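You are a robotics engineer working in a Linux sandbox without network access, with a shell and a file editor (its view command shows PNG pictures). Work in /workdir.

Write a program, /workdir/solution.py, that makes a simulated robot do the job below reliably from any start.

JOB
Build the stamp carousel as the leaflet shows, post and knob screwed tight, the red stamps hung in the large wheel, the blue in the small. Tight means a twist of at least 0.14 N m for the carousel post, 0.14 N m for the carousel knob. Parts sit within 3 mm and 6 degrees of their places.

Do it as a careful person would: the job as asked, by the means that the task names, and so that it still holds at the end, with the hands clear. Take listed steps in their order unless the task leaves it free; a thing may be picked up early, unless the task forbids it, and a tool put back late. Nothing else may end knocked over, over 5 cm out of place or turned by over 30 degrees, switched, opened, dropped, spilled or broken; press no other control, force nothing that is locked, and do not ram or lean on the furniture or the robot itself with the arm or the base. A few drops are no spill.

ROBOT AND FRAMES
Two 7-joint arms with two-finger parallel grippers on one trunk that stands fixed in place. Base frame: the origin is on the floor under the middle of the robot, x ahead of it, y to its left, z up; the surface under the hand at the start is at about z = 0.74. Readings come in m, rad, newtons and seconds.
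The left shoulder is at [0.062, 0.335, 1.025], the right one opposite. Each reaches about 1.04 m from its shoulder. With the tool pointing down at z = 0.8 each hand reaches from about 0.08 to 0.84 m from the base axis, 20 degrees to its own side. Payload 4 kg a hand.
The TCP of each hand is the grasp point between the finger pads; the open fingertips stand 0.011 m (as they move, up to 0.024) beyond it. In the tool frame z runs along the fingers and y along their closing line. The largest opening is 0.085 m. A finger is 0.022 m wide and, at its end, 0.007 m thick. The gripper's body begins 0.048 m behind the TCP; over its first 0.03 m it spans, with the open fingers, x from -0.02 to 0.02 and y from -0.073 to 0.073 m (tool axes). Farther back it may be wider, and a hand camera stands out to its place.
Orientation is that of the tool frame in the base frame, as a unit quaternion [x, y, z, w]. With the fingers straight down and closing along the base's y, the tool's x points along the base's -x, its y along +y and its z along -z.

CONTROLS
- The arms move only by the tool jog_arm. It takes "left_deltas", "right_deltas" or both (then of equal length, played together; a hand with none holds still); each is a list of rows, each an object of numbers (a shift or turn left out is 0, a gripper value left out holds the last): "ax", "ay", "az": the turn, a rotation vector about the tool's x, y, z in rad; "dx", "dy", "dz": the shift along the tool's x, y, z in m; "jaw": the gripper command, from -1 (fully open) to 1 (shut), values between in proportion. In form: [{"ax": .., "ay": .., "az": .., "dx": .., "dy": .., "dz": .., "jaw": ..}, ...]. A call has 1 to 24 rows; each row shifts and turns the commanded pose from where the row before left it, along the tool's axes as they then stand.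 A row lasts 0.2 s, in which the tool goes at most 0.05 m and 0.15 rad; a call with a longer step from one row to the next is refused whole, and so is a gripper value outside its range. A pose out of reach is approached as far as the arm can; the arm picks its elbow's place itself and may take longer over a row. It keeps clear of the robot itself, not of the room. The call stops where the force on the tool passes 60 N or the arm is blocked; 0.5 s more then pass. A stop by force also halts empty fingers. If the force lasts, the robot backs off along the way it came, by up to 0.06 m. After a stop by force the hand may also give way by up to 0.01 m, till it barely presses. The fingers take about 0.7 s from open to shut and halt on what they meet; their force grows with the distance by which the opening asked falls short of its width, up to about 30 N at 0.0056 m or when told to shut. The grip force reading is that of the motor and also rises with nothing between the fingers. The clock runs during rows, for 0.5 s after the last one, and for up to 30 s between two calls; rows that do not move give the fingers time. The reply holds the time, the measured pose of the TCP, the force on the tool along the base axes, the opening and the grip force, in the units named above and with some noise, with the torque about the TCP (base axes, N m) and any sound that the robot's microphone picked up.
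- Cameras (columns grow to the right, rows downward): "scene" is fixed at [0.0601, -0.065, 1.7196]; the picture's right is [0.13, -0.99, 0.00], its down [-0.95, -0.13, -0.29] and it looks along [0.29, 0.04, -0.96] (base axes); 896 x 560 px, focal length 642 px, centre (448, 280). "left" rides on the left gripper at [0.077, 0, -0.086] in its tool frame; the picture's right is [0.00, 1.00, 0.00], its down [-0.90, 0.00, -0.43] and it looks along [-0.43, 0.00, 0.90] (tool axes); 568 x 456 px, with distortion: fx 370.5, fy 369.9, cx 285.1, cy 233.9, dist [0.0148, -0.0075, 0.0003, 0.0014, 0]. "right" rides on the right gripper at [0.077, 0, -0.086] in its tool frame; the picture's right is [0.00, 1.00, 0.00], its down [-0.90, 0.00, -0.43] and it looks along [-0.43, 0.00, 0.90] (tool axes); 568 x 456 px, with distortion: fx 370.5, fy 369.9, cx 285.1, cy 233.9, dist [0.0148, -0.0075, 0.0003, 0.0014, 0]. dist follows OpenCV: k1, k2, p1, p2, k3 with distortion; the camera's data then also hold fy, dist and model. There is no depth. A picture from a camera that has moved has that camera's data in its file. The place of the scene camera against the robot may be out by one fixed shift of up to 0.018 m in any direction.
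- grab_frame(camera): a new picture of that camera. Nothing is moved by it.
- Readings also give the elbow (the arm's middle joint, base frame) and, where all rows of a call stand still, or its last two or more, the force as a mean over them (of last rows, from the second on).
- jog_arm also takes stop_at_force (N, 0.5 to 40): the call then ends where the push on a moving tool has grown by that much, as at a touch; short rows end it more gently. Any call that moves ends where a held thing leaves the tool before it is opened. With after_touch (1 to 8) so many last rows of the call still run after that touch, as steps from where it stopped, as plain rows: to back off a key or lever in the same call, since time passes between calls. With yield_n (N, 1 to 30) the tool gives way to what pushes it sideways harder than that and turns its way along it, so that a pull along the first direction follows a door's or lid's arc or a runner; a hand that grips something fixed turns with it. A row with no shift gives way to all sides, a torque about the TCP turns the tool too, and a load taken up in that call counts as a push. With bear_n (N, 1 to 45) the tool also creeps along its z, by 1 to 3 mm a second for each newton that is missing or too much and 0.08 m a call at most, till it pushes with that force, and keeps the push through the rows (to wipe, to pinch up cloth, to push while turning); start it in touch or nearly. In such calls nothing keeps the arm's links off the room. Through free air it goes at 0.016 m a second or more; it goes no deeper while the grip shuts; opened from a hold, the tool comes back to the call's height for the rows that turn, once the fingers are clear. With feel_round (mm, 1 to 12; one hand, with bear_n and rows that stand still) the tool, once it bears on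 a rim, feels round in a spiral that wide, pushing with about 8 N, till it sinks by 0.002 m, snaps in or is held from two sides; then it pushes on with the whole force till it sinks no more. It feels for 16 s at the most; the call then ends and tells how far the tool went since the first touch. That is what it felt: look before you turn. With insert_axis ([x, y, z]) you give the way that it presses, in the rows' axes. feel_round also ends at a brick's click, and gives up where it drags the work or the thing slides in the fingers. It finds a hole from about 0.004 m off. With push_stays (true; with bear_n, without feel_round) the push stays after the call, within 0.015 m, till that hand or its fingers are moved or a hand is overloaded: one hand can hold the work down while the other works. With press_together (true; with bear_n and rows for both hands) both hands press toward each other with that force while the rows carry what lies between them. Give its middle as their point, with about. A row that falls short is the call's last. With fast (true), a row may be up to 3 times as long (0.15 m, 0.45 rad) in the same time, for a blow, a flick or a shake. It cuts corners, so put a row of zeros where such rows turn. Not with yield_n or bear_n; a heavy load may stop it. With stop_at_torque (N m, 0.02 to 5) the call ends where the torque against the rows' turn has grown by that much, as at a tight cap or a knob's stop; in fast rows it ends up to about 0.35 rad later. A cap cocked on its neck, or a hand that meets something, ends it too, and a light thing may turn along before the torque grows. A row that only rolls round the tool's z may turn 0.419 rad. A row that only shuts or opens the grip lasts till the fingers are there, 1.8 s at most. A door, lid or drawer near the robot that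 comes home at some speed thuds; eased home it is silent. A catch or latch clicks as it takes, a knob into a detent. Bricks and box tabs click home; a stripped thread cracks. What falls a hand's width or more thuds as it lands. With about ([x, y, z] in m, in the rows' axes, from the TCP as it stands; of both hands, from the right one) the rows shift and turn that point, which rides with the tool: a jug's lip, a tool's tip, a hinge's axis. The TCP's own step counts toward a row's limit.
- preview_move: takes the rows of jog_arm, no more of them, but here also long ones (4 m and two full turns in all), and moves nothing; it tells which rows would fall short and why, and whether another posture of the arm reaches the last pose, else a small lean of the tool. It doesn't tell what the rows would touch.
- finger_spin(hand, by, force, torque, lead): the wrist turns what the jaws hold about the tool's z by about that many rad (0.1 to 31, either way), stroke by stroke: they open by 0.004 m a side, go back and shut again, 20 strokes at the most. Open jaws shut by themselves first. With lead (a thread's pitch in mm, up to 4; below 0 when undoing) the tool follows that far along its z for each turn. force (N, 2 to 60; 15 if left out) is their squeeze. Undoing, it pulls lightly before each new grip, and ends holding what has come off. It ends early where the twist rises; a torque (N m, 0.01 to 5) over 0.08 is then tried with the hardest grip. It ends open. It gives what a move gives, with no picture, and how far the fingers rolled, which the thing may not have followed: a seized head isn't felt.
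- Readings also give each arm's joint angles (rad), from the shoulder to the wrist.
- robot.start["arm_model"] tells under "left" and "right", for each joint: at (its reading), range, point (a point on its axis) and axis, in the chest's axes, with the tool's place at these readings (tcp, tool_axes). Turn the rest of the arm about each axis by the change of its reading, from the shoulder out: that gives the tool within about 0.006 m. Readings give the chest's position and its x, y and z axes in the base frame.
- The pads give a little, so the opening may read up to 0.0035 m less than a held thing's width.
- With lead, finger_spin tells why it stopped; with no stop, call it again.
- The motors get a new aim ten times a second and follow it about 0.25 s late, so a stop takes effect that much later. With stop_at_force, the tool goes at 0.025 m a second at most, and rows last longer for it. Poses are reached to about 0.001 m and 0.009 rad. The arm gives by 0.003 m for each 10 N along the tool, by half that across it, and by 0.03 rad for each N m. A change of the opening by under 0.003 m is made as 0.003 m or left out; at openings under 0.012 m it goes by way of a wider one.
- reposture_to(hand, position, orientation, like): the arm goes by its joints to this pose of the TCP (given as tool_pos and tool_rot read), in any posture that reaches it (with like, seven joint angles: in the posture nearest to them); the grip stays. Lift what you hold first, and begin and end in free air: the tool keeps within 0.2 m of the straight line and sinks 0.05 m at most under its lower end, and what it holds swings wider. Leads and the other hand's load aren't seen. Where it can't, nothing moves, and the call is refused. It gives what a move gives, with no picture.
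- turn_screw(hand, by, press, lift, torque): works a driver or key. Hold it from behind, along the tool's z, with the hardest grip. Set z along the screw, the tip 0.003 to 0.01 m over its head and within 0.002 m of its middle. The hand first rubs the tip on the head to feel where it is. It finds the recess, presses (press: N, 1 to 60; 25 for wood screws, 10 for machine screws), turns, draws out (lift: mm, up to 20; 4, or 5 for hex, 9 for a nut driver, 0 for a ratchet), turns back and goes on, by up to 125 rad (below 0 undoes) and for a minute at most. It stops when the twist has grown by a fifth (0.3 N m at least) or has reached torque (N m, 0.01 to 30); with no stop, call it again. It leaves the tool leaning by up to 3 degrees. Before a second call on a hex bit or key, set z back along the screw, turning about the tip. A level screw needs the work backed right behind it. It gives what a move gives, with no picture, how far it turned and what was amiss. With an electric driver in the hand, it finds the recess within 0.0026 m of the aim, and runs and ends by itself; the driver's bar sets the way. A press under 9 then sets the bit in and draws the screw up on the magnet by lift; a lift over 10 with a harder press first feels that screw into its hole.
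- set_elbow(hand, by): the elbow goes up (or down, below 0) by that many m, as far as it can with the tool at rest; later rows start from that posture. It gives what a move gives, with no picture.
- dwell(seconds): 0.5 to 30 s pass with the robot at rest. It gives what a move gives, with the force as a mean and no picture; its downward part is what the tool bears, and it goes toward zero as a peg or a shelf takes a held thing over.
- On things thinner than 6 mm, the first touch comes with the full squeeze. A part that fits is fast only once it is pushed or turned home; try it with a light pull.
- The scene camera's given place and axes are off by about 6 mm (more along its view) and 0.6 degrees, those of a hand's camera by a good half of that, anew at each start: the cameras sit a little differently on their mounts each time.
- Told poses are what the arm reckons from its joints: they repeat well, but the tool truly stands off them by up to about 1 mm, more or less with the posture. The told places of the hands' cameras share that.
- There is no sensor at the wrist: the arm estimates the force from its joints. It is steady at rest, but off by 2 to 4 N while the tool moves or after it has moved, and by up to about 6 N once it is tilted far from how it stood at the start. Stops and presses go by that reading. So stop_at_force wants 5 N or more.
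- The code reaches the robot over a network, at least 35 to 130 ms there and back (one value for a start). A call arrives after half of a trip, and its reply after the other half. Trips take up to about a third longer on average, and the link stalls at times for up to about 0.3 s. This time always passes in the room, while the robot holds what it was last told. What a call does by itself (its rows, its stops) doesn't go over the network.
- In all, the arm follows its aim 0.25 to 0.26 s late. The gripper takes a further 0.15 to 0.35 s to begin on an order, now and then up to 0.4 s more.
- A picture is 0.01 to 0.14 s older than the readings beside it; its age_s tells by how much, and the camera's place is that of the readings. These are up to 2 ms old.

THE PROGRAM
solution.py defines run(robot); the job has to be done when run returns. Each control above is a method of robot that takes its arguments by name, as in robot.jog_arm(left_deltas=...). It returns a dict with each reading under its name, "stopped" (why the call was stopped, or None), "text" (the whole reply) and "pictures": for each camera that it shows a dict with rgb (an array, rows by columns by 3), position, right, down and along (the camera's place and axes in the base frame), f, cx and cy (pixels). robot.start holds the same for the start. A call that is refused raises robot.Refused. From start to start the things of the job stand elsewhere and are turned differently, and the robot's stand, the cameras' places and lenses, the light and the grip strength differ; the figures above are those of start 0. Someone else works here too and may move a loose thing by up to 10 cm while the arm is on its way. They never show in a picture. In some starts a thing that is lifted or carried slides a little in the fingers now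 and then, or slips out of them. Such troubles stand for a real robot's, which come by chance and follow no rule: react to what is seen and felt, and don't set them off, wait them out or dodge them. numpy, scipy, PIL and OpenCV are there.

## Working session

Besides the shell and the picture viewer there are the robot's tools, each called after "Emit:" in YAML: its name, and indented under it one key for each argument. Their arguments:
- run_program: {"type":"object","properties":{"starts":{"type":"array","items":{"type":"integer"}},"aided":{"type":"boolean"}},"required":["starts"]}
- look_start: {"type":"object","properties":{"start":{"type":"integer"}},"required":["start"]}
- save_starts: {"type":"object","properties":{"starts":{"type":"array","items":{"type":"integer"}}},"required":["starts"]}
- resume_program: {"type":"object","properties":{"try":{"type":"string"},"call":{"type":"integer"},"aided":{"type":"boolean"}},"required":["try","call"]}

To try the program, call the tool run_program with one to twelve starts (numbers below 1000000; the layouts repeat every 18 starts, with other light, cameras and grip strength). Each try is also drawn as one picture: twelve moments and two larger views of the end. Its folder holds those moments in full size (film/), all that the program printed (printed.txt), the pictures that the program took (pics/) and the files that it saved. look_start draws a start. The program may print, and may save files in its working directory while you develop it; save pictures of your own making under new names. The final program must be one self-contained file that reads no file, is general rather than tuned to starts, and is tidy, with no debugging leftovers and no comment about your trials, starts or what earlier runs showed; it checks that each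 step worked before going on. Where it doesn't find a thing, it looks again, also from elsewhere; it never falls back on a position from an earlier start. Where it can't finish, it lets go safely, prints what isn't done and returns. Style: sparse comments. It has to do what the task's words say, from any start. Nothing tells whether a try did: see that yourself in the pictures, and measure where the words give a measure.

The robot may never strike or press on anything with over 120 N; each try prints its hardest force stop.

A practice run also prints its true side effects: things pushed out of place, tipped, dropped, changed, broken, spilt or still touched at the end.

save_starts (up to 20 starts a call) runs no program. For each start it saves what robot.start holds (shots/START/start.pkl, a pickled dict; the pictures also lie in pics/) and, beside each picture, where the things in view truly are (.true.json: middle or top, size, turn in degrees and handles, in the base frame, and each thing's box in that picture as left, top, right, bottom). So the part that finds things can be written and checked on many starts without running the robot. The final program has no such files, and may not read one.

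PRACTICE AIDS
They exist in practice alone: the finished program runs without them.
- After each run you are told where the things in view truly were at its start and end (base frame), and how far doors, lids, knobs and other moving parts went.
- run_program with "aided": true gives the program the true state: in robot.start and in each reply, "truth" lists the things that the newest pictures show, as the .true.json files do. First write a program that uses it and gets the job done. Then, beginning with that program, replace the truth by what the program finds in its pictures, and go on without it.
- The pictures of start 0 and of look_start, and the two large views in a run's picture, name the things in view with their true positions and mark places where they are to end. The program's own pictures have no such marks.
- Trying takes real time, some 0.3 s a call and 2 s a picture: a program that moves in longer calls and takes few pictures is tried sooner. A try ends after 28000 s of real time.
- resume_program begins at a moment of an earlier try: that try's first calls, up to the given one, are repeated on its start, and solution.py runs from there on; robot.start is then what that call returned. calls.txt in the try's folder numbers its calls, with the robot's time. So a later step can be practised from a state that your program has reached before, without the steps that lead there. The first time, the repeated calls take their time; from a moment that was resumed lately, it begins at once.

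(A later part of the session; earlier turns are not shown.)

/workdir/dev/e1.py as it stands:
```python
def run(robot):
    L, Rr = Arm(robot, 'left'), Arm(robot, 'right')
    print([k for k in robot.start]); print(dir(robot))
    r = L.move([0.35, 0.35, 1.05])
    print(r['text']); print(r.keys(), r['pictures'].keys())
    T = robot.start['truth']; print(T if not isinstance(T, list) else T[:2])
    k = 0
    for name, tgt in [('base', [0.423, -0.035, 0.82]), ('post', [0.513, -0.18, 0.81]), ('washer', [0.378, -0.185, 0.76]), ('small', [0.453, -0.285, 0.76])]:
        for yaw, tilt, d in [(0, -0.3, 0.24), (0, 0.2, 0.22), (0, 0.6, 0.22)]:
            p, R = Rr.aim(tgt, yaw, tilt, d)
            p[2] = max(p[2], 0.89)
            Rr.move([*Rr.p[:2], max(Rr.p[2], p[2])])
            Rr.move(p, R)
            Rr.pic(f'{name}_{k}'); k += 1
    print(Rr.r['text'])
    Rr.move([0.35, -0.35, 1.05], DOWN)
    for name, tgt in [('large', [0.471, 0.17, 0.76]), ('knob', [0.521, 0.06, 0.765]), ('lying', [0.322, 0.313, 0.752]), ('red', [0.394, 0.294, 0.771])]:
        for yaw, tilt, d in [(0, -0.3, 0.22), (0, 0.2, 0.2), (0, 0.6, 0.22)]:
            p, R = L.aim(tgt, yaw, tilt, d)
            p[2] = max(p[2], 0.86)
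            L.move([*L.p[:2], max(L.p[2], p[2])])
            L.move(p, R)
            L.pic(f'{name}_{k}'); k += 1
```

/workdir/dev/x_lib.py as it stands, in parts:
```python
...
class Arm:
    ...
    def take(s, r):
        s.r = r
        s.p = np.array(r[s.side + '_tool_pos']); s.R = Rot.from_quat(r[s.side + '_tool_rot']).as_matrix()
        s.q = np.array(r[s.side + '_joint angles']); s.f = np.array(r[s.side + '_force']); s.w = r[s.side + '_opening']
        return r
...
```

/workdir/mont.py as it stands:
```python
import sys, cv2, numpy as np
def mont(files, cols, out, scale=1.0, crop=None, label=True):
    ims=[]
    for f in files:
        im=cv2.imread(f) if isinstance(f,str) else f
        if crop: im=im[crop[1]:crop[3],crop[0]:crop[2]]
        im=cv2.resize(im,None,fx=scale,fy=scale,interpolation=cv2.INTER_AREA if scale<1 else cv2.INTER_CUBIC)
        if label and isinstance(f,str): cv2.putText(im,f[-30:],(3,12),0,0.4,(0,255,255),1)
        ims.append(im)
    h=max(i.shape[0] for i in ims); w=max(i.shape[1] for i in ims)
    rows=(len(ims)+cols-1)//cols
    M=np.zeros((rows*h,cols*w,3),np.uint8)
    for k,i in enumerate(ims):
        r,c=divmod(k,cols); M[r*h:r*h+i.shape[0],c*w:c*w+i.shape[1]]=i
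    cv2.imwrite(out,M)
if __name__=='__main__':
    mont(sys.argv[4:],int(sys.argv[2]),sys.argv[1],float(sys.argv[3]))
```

Emit:
run_program:
  starts: [0]
  aided: true

```text
start 0: the program crashed; ended at 7 s after 4 calls; force stops 0; side effects: none; picture: runs/003_start0/film.png
truly, at the start (base frame, m): brass washer middle [0.438, -0.185, 0.759], turned -90.0 degrees; large wheel middle [0.471, 0.17, 0.76], turned -90.0 degrees; red knob stamp middle [0.322, 0.313, 0.752], turned 22.0 degrees; red knob stamp middle [0.314, 0.008, 0.78], turned -167.0 degrees; red knob stamp middle [0.261, 0.113, 0.78], turned 114.0 degrees; red knob stamp middle [0.394, 0.294, 0.771], turned -115.0 degrees; red knob stamp middle [0.264, 0.197, 0.78], turned -103.0 degrees; red knob stamp middle [0.276, -0.061, 0.78], turned -23.0 degrees; brass washer middle [0.378, -0.185, 0.759], turned -90.0 degrees; small wheel middle [0.453, -0.285, 0.76], turned 1.0 degrees; blue knob stamp middle [0.602, -0.143, 0.751], turned 88.0 degrees; blue knob stamp middle [0.309, -0.218, 0.78], turned 13.0 degrees; blue knob stamp middle [0.287, -0.15, 0.78], turned -147.0 degrees; blue knob stamp middle [0.535, -0.056, 0.78], turned -12.0 degrees; carousel post middle [0.513, -0.18, 0.806], turned 90.0 degrees; carousel knob middle [0.521, 0.06, 0.765], turned 170.0 degrees
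truly, at the end (base frame, m): brass washer middle [0.438, -0.185, 0.759], turned -90.0 degrees; large wheel middle [0.471, 0.17, 0.76], turned -90.0 degrees; red knob stamp middle [0.322, 0.313, 0.752], turned 22.0 degrees; red knob stamp middle [0.314, 0.008, 0.78], turned -167.0 degrees; red knob stamp middle [0.261, 0.113, 0.78], turned 114.0 degrees; red knob stamp middle [0.394, 0.294, 0.771], turned -115.0 degrees; red knob stamp middle [0.264, 0.197, 0.78], turned -103.0 degrees; red knob stamp middle [0.276, -0.061, 0.78], turned -23.0 degrees; brass washer middle [0.378, -0.185, 0.759], turned -90.0 degrees; small wheel middle [0.453, -0.285, 0.76], turned 1.0 degrees; blue knob stamp middle [0.602, -0.143, 0.751], turned 88.0 degrees; blue knob stamp middle [0.309, -0.218, 0.78], turned 13.0 degrees; blue knob stamp middle [0.287, -0.15, 0.78], turned -147.0 degrees; blue knob stamp middle [0.535, -0.056, 0.78], turned -12.0 degrees; carousel post middle [0.513, -0.18, 0.806], turned 90.0 degrees; carousel knob middle [0.521, 0.06, 0.765], turned 170.0 degrees
1.524  2.416] f [ 0.2 -0.7  0.4] w 0.0851
time: 4.0
left_tool_pos: [0.3497, 0.3502, 1.0501]
left_tool_rot: [0.001, 1.0, -0.002, 0.002]
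left_force: [0.2, -0.7, 0.4]
left_torque: [0.07, 0.1, -0.01]
left_opening: 0.0851
left_grasp_force: 0.1
left_joint angles: [-1.272, 0.625, -1.901, 1.852, 0.586, 1.524, 2.416]
left_elbow: [0.1179, 0.5649, 1.37]
right_tool_pos: [0.4839, -0.2481, 1.0535]
right_tool_rot: [0.0, 1.0, 0.0, 0.001]
right_force: [0.3, -0.2, 1.1]
right_torque: [0.03, -0.01, -0.05]
right_opening: 0.0851
right_grasp_force: 0.1
right_joint angles: [-0.496, 0.504, -1.105, 1.454, 0.45, 1.456, 2.532]
right_elbow: [0.23, -0.432, 1.396]
left joints allow a turn about the tool's z of: [1.222, -6.283]
chest position: [-0.0, 0.0, 1.0248]
chest axes: [[1.0, 0.0001, 0.0], [-0.0001, 1.0, 0.0], [0.0, 0.0, 1.0]]
dict_keys(['stopped', 'text', 'time', 'left_tool_pos', 'left_tool_rot', 'left_force', 'left_torque', 'left_opening', 'left_grasp_force', 'left_joint angles', 'left_elbow', 'right_tool_pos', 'right_tool_rot', 'right_force', 'right_torque', 'right_opening', 'right_grasp_force', 'right_joint angles', 'right_elbow', "left joints allow a turn about the tool's z of", 'chest position', 'chest axes', 'truth', 'pictures']) dict_keys([])
[{'name': 'brass washer', 'centre': [0.438, -0.185, 0.759], 'size': [0.028, 0.028, 0.005], 'yaw': -90.0, 'tilt': 0, 'foot_top_z': [0.757, 0.762]}, {'name': 'large wheel', 'centre': [0.471, 0.17, 0.76], 'size': [0.149, 0.15, 0.022], 'yaw': -90.0, 'tilt': 0, 'foot_top_z': [0.749, 0.771]}]
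right t=4.8 to [ 0.4838 -0.2481  1.0535] err [ 0.1 -0.1  0.1] ang [0. 0. 0.] q [-0.496  0.504 -1.105  1.454  0.45   1.456  2.532] f [ 0.2 -0.2  1. ] w 0.0851
right t=6.8 to [ 0.4363 -0.035   0.9525] err [-0.8004  0.3    -0.8659] ang [ 0.0006 -0.001   0.004 ] q [ 0.115  0.848 -0.953  1.246  0.419  1.527  2.145] f [ 1.5 -0.7  2.4] w 0.0851
Traceback (most recent call last):
  File "solution.py", line 71, in run
    Rr.pic(f'{name}_{k}'); k += 1
    ~~~~~~^^^^^^^^^^^^^^^
  File "solution.py", line 46, in pic
    s.take(r)
    ~~~~~~^^^
  File "solution.py", line 16, in take
    s.p = np.array(r[s.side + '_tool_pos']); s.R = Rot.from_quat(r[s.side + '_tool_rot']).as_matrix()
                   ~^^^^^^^^^^^^^^^^^^^^^^
KeyError: 'right_tool_pos'
```

```bash
cd /workdir; sed -i 's/^        s.take(r)\n        P = r/X/' dev/x_lib.py; python3 - <<'E'
s=open('/workdir/dev/x_lib.py').read()
s=s.replace("""        s.take(r)
        P = r['pictures']""","""        s.last = r
        P = r['pictures']""")
open('/workdir/dev/x_lib.py','w').write(s)
s=open('/workdir/dev/e1.py').read()
s=s.replace("print(Rr.r['text'])","print(Rr.last['text'], Rr.last.keys())")
open('/workdir/dev/e1.py','w').write(s)
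E
cat dev/x_lib.py dev/e1.py > solution.py; ls -R runs/003_start0; head -c 1500 runs/003_start0/printed.txt; cat runs/003_start0/calls.txt
```

```text
runs/003_start0:
calls.txt
film
film.png
pics
printed.txt
solution.py

runs/003_start0/film:
00_0s.png
01_0s.png
02_0s.png
03_7s.png
04_7s.png
05_7s.png
06_7s.png
07_7s.png
08_7s.png
09_7s.png
10_7s.png
11_7s.png

runs/003_start0/pics:
000_left.json
000_left.png
000_right.json
000_right.png
000_scene.json
000_scene.png
005_right.json
005_right.png
['stopped', 'text', 'time', 'left_tool_pos', 'left_tool_rot', 'left_force', 'left_torque', 'left_opening', 'left_grasp_force', 'left_joint angles', 'left_elbow', 'right_tool_pos', 'right_tool_rot', 'right_force', 'right_torque', 'right_opening', 'right_grasp_force', 'right_joint angles', 'right_elbow', 'chest position', 'chest axes', 'truth', 'pictures', 'arm_model']
['Refused', '__class__', '__delattr__', '__dict__', '__dir__', '__doc__', '__eq__', '__firstlineno__', '__format__', '__ge__', '__getattr__', '__getattribute__', '__getstate__', '__gt__', '__hash__', '__init__', '__init_subclass__', '__le__', '__lt__', '__module__', '__ne__', '__new__', '__reduce__', '__reduce_ex__', '__repr__', '__setattr__', '__sizeof__', '__static_attributes__', '__str__', '__subclasshook__', '__weakref__', '_answer', '_n', 'start']
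left t=4.0 to [0.35 0.35 1.05] err [-0.3  0.2  0.1] ang [0.004 0.004 0.002] q [-1.272  0.625 -1.901  1.852  0.586  1.524  2.416] f [ 0.2 -0.7  0.4] w 0.0851
time: 4.0
left_tool_pos: [0.3497, 0.3502, 1.0501]
left_tool_rot: [0.001, 1.0, -0.002, 0.002]
left_force: [0.2, -0.7, 0.4]
left_torque: [0.07, 0.1, -0.01]
left_opening: 0.0851
left_grasp_force: 0.1
left_joint angles: [-1.272, 0.625, -1.901, 1.852, 0.586, 1.524, 2.416]
left_elbow: [0.1179, 0.5649, 1.37]
right_tool_pos: [0.4839, -0.2481, 1.0535]
right_tool_rot: [0.0, 1.0, 0.0, 0.001]
right_force: [0.3, -0.2, 1.1]
right_torque: [0.03, -0.01, -0.05]
right_opening: 0.0851
right_grasp_force: 0.1
right_joint angles: [-1 4.0 s jog_arm
2 4.8 s jog_arm
3 6.8 s jog_arm
4 6.9 s grab_frame
```

Emit:
run_program:
  starts: [0]
  aided: true

```text
start 0: the program ran to its end; ended at 73 s after 74 calls; force stops 0; side effects: none; picture: runs/004_start0/film.png
truly, at the start (base frame, m): brass washer middle [0.438, -0.185, 0.759], turned -90.0 degrees; large wheel middle [0.471, 0.17, 0.76], turned -90.0 degrees; red knob stamp middle [0.322, 0.313, 0.752], turned 22.0 degrees; red knob stamp middle [0.314, 0.008, 0.78], turned -167.0 degrees; red knob stamp middle [0.261, 0.113, 0.78], turned 114.0 degrees; red knob stamp middle [0.394, 0.294, 0.771], turned -115.0 degrees; red knob stamp middle [0.264, 0.197, 0.78], turned -103.0 degrees; red knob stamp middle [0.276, -0.061, 0.78], turned -23.0 degrees; brass washer middle [0.378, -0.185, 0.759], turned -90.0 degrees; small wheel middle [0.453, -0.285, 0.76], turned 1.0 degrees; blue knob stamp middle [0.602, -0.143, 0.751], turned 88.0 degrees; blue knob stamp middle [0.309, -0.218, 0.78], turned 13.0 degrees; blue knob stamp middle [0.287, -0.15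, 0.78], turned -147.0 degrees; blue knob stamp middle [0.535, -0.056, 0.78], turned -12.0 degrees; carousel post middle [0.513, -0.18, 0.806], turned 90.0 degrees; carousel knob middle [0.521, 0.06, 0.765], turned 170.0 degrees
truly, at the end (base frame, m): brass washer middle [0.438, -0.185, 0.759], turned -90.0 degrees; large wheel middle [0.471, 0.17, 0.76], turned -90.0 degrees; red knob stamp middle [0.322, 0.313, 0.752], turned 22.0 degrees; red knob stamp middle [0.314, 0.008, 0.78], turned -167.0 degrees; red knob stamp middle [0.261, 0.113, 0.78], turned 114.0 degrees; red knob stamp middle [0.394, 0.294, 0.771], turned -115.0 degrees; red knob stamp middle [0.264, 0.197, 0.78], turned -103.0 degrees; red knob stamp middle [0.276, -0.061, 0.78], turned -23.0 degrees; brass washer middle [0.378, -0.185, 0.759], turned -90.0 degrees; small wheel middle [0.453, -0.285, 0.76], turned 1.0 degrees; blue knob stamp middle [0.602, -0.143, 0.751], turned 88.0 degrees; blue knob stamp middle [0.309, -0.218, 0.78], turned 13.0 degrees; blue knob stamp middle [0.287, -0.15, 0.78], turned -147.0 degrees; blue knob stamp middle [0.535, -0.056, 0.78], turned -12.0 degrees; carousel post middle [0.513, -0.18, 0.806], turned 90.0 degrees; carousel knob middle [0.521, 0.06, 0.765], turned 170.0 degrees
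 0.0016] q [ 0.002  0.876 -1.091  1.723  1.094  1.084  1.663] f [ 0.5 -0.4  0.8] w 0.0851
left t=56.1 to [0.493  0.0609 0.86  ] err [ 0.3 -0.6  0.5] ang [-0.    -0.004 -0.   ] q [ 0.     0.876 -1.096  1.717  1.089  1.087  1.669] f [ 0.3 -0.8  0.7] w 0.0851
left t=57.6 to [0.4428 0.06   0.86  ] err [0.0959 0.     0.1   ] ang [ 0.0044 -0.0033 -0.0007] q [ 0.412  0.606 -0.684  2.162  1.555  0.831  0.864] f [0.8 0.5 0.7] w 0.0851
left t=58.6 to [0.4429 0.06   0.8647] err [-0.6     0.2     0.0158] ang [ 0.0006 -0.     -0.0019] q [ 0.407  0.593 -0.691  2.159  1.536  0.829  0.883] f [ 0.1  1.2 -0.1] w 0.0851
left t=60.7 to [0.3382 0.313  0.8647] err [ 1.4958 -0.3    -0.1842] ang [0.0043 0.0049 0.0014] q [-0.771  0.937 -1.381  2.016  0.766  1.316  2.162] f [ 1.1 -1.1 -0.4] w 0.0851
left t=61.7 to [0.3397 0.3127 0.8645] err [-0.2  0.  -0.1] ang [-0.004  -0.004   0.0006] q [-0.764  0.935 -1.377  2.014  0.766  1.319  2.159] f [ 1.2 -1.3 -0.2] w 0.0851
left t=63.2 to [0.2942 0.313  0.86  ] err [3.571 0.9   0.7  ] ang [-0.0042 -0.0339  0.0016] q [-1.03   0.539 -1.513  2.531  1.065  0.716  1.827] f [0.6 1.1 1.3] w 0.0851
left t=64.1 to [0.2978 0.3139 0.8607] err [ 0.5 -0.2  0.1] ang [ 0.004  -0.002   0.0003] q [-1.031  0.545 -1.515  2.529  1.063  0.717  1.831] f [0.3 0.7 1. ] w 0.0851
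left t=65.0 to [0.2438 0.313  0.86  ] err [54.6959  0.8     1.8   ] ang [-0.0006 -0.4339  0.0019] q [-1.038  0.545 -1.524  2.527  1.058  0.721  1.838] f [0.1 0.9 0.6] w 0.0851
left t=66.0 to [0.2985 0.3138 0.8837] err [ 0.4    -0.5    -0.0842] ang [0. 0. 0.] q [-1.157  0.532 -1.667  2.484  0.932  0.787  1.953] f [-1.7  1.3 -0.4] w 0.0851
left t=67.4 to [0.4102 0.294  0.8837] err [-1.5042 -0.6    -0.1842] ang [-0.002   0.0009  0.0003] q [-0.62   0.918 -1.26   1.761  0.702  1.403  2.29 ] f [-1.7  0.8  0.8] w 0.0851
left t=68.4 to [0.4087 0.2934 0.8835] err [0.6 0.2 0.6] ang [-0.002   0.      0.0003] q [-0.62   0.916 -1.26   1.759  0.703  1.403  2.29 ] f [-1.1  1.2  0.4] w 0.0851
left t=70.0 to [0.3662 0.294  0.8617] err [ 0.071   1.     -0.2905] ang [ 0.0044  0.0003 -0.0036] q [-0.829  0.593 -1.337  2.374  1.112  0.74   1.827] f [0.8 0.5 0.5] w 0.0851
left t=71.0 to [0.3663 0.295  0.8614] err [ 0.8 -0.6 -0.1] ang [-0.0002  0.      0.002 ] q [-0.826  0.593 -1.335  2.372  1.112  0.74   1.827] f [1.  0.7 1.2] w 0.0851
left t=72.3 to [0.3158 0.294  0.86  ] err [35.3959 -0.2     2.7   ] ang [-0.0013 -0.2727 -0.0025] q [-0.857  0.644 -1.503  2.531  1.403  0.819  1.438] f [-0.6  0.5  1.5] w 0.0851
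```

```bash
cd /workdir; ls runs/004_start0; ls; grep -n "dict_keys" -B6 runs/004_start0/printed.txt | tail -20; python3 -c "
from mont import mont
import glob
fs=sorted(glob.glob('runs/004_start0/*_*.png'),key=lambda f:int(f.split('_')[-1][:-4]))
mont(fs[:12],3,'view/m0.png');mont(fs[12:],3,'view/m1.png')"
```

```text
base_0.pkl
base_0.png
base_1.pkl
base_1.png
base_2.pkl
base_2.png
calls.txt
film
film.png
knob_15.pkl
knob_15.png
knob_16.pkl
knob_16.png
knob_17.pkl
knob_17.png
large_12.pkl
large_12.png
large_13.pkl
large_13.png
large_14.pkl
large_14.png
lying_18.pkl
lying_18.png
lying_19.pkl
lying_19.png
lying_20.pkl
lying_20.png
pics
post_3.pkl
post_3.png
post_4.pkl
post_4.png
post_5.pkl
post_5.png
printed.txt
red_21.pkl
red_21.png
red_22.pkl
red_22.png
red_23.pkl
red_23.png
small_10.pkl
small_10.png
small_11.pkl
small_11.png
small_9.pkl
small_9.png
solution.py
washer_6.pkl
washer_6.png
washer_7.pkl
washer_7.png
washer_8.pkl
washer_8.png
dev
mont.py
pics
runs
shots
solution.py
start0
view
18-right_grasp_force: 0.1
19-right_joint angles: [-0.496, 0.504, -1.105, 1.454, 0.45, 1.456, 2.532]
20-right_elbow: [0.23, -0.432, 1.396]
21-left joints allow a turn about the tool's z of: [1.222, -6.283]
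22-chest position: [-0.0, 0.0, 1.0248]
23-chest axes: [[1.0, 0.0001, 0.0], [-0.0001, 1.0, 0.0], [0.0, 0.0, 1.0]]
24:dict_keys(['stopped', 'text', 'time', 'left_tool_pos', 'left_tool_rot', 'left_force', 'left_torque', 'left_opening', 'left_grasp_force', 'left_joint angles', 'left_elbow', 'right_tool_pos', 'right_tool_rot', 'right_force', 'right_torque', 'right_opening', 'right_grasp_force', 'right_joint angles', 'right_elbow', "left joints allow a turn about the tool's z of", 'chest position', 'chest axes', 'truth', 'pictures']) dict_keys([])
--
44-right t=29.9 to [ 0.3138 -0.1846  0.8925] err [ 0.4     0.2    -0.3659] ang [-0.0024 -0.0039  0.0015] q [ 0.176  0.138 -0.764  2.522  1.121  0.504  1.218] f [1.4 0.6 2.4] w 0.0851
45-right t=32.5 to [ 0.4663 -0.285   0.8925] err [ 0.3996 -0.3     1.0341] ang [-0.0029 -0.001  -0.0056] q [-0.45   0.84  -0.979  1.543  0.548  1.401  2.524] f [1.  0.8 1.4] w 0.0851
46-right t=33.5 to [ 0.4667 -0.2853  0.8935] err [-0.1  0.5  0.3] ang [ 0.0036  0.004  -0.0026] q [-0.447  0.836 -0.977  1.545  0.55   1.4    2.52 ] f [0.7 1.  1.8] w 0.0851
47-right t=34.9 to [ 0.4132 -0.285   0.89  ] err [-0.2968  0.3    -0.3   ] ang [0.0018 0.0003 0.0022] q [-0.682  0.436 -1.086  2.199  0.771  0.672  2.213] f [0.6 0.6 1.3] w 0.0851
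48-right t=35.9 to [ 0.4129 -0.2847  0.89  ] err [ 0.4  0.  -0.4] ang [-0.002  -0.002  -0.0002] q [-0.684  0.44  -1.087  2.197  0.768  0.675  2.217] f [0.9 0.8 1. ] w 0.0851
49-right t=37.6 to [ 0.3748 -0.285   0.89  ] err [11.6959  0.2     0.7   ] ang [ 0.0006 -0.1217 -0.0019] q [-0.583  0.195 -0.92   2.531  1.501  0.29   1.422] f [1.4 0.4 2.5] w 0.0851
50:taken dict_keys(['stopped', 'text', 'taken', 'truth', 'pictures'])
```

View /workdir/view/m0.png

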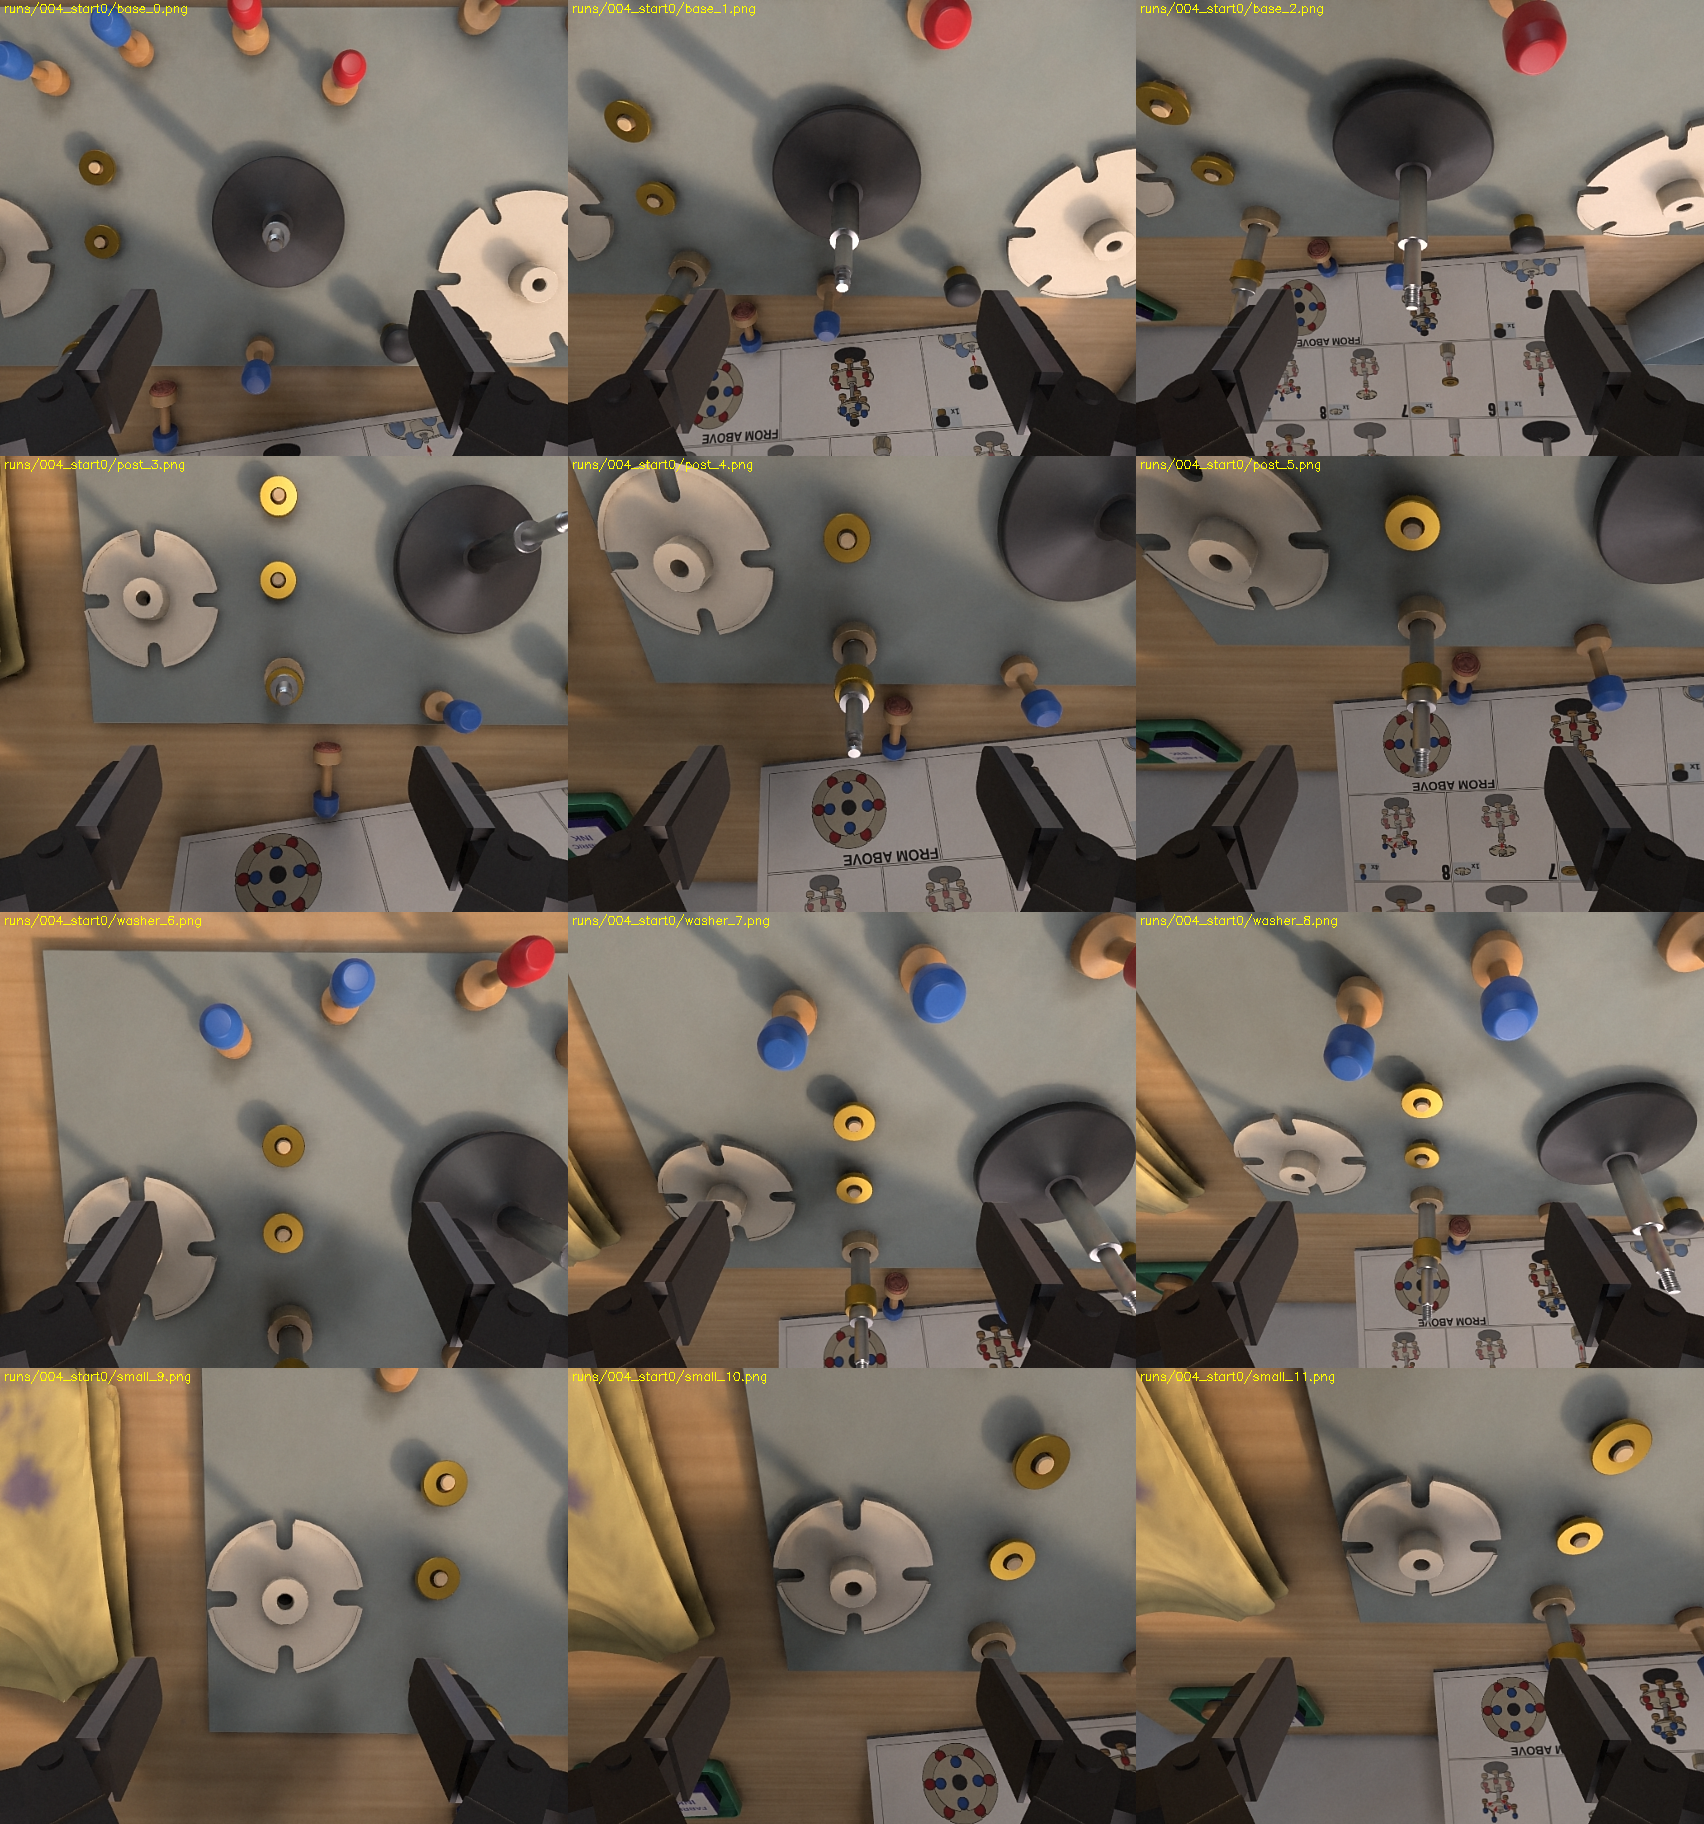

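View /workdir/view/m1.png

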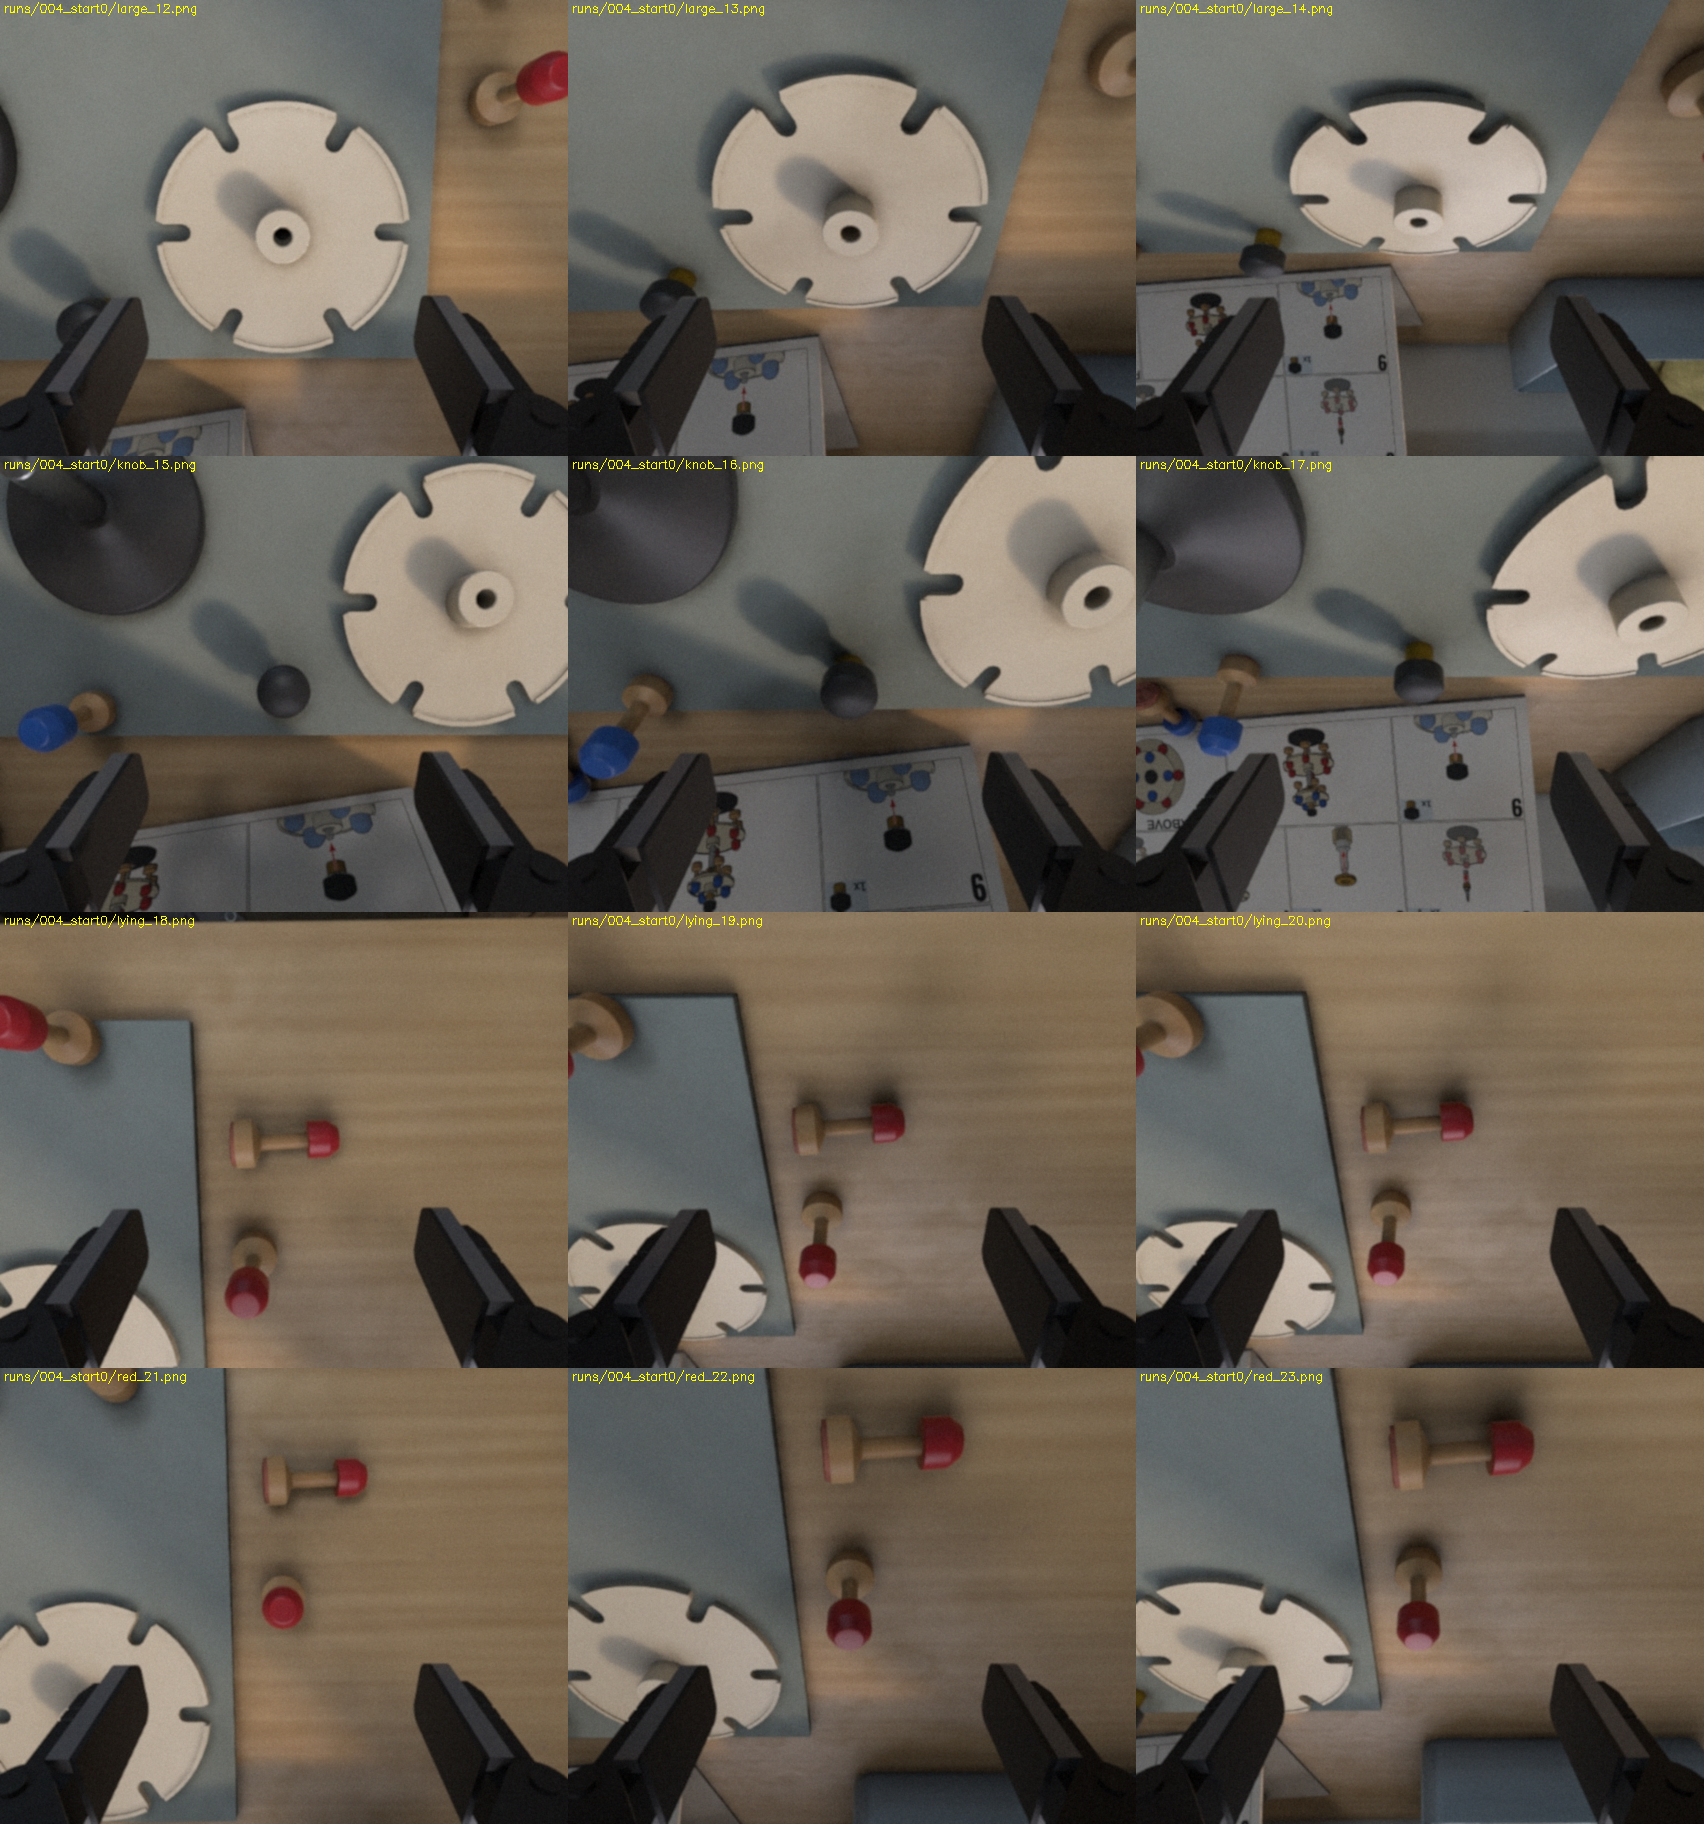

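```bash
cd /workdir; cat > crop.py <<'E'
import cv2, numpy as np
from mont import mont
def crop(f,cx,cy,w,h,s,rot=False,gain=1.0):
    im=cv2.imread(f) if isinstance(f,str) else f
    M=np.float32([[s,0,w*s/2-cx*s],[0,s,h*s/2-cy*s]])
    o=cv2.warpAffine(im,M,(int(w*s),int(h*s)),flags=cv2.INTER_CUBIC)
    o=np.clip(o*gain,0,255).astype(np.uint8)
    return o[::-1,::-1].copy() if rot else o
E
python3 -c "
from crop import *
d='runs/004_start0/'
mont([crop(d+'base_2.png',277,230,100,180,4.5,1,1.3),crop(d+'post_5.png',285,230,100,180,4.5,1,1.3),crop(d+'washer_8.png',518,325,100,180,4.5,1,1.3),crop(d+'small_9.png',245,230,100,180,4.5,1,1.3)],4,'view/a.png')
mont([crop(d+'post_5.png',275,70,100,100,4.5,1,1.3),crop(d+'knob_17.png',283,220,100,100,4.5,1,2),crop(d+'red_22.png',325,78,150,150,3,1,1.6),crop(d+'large_12.png',195,225,100,100,4.5,1,1.1)],4,'view/b.png')
cv2.imwrite('view/m0.png',np.vstack([cv2.imread('view/a.png'),cv2.imread('view/b.png')]))
"
```

```text
(no output)
```

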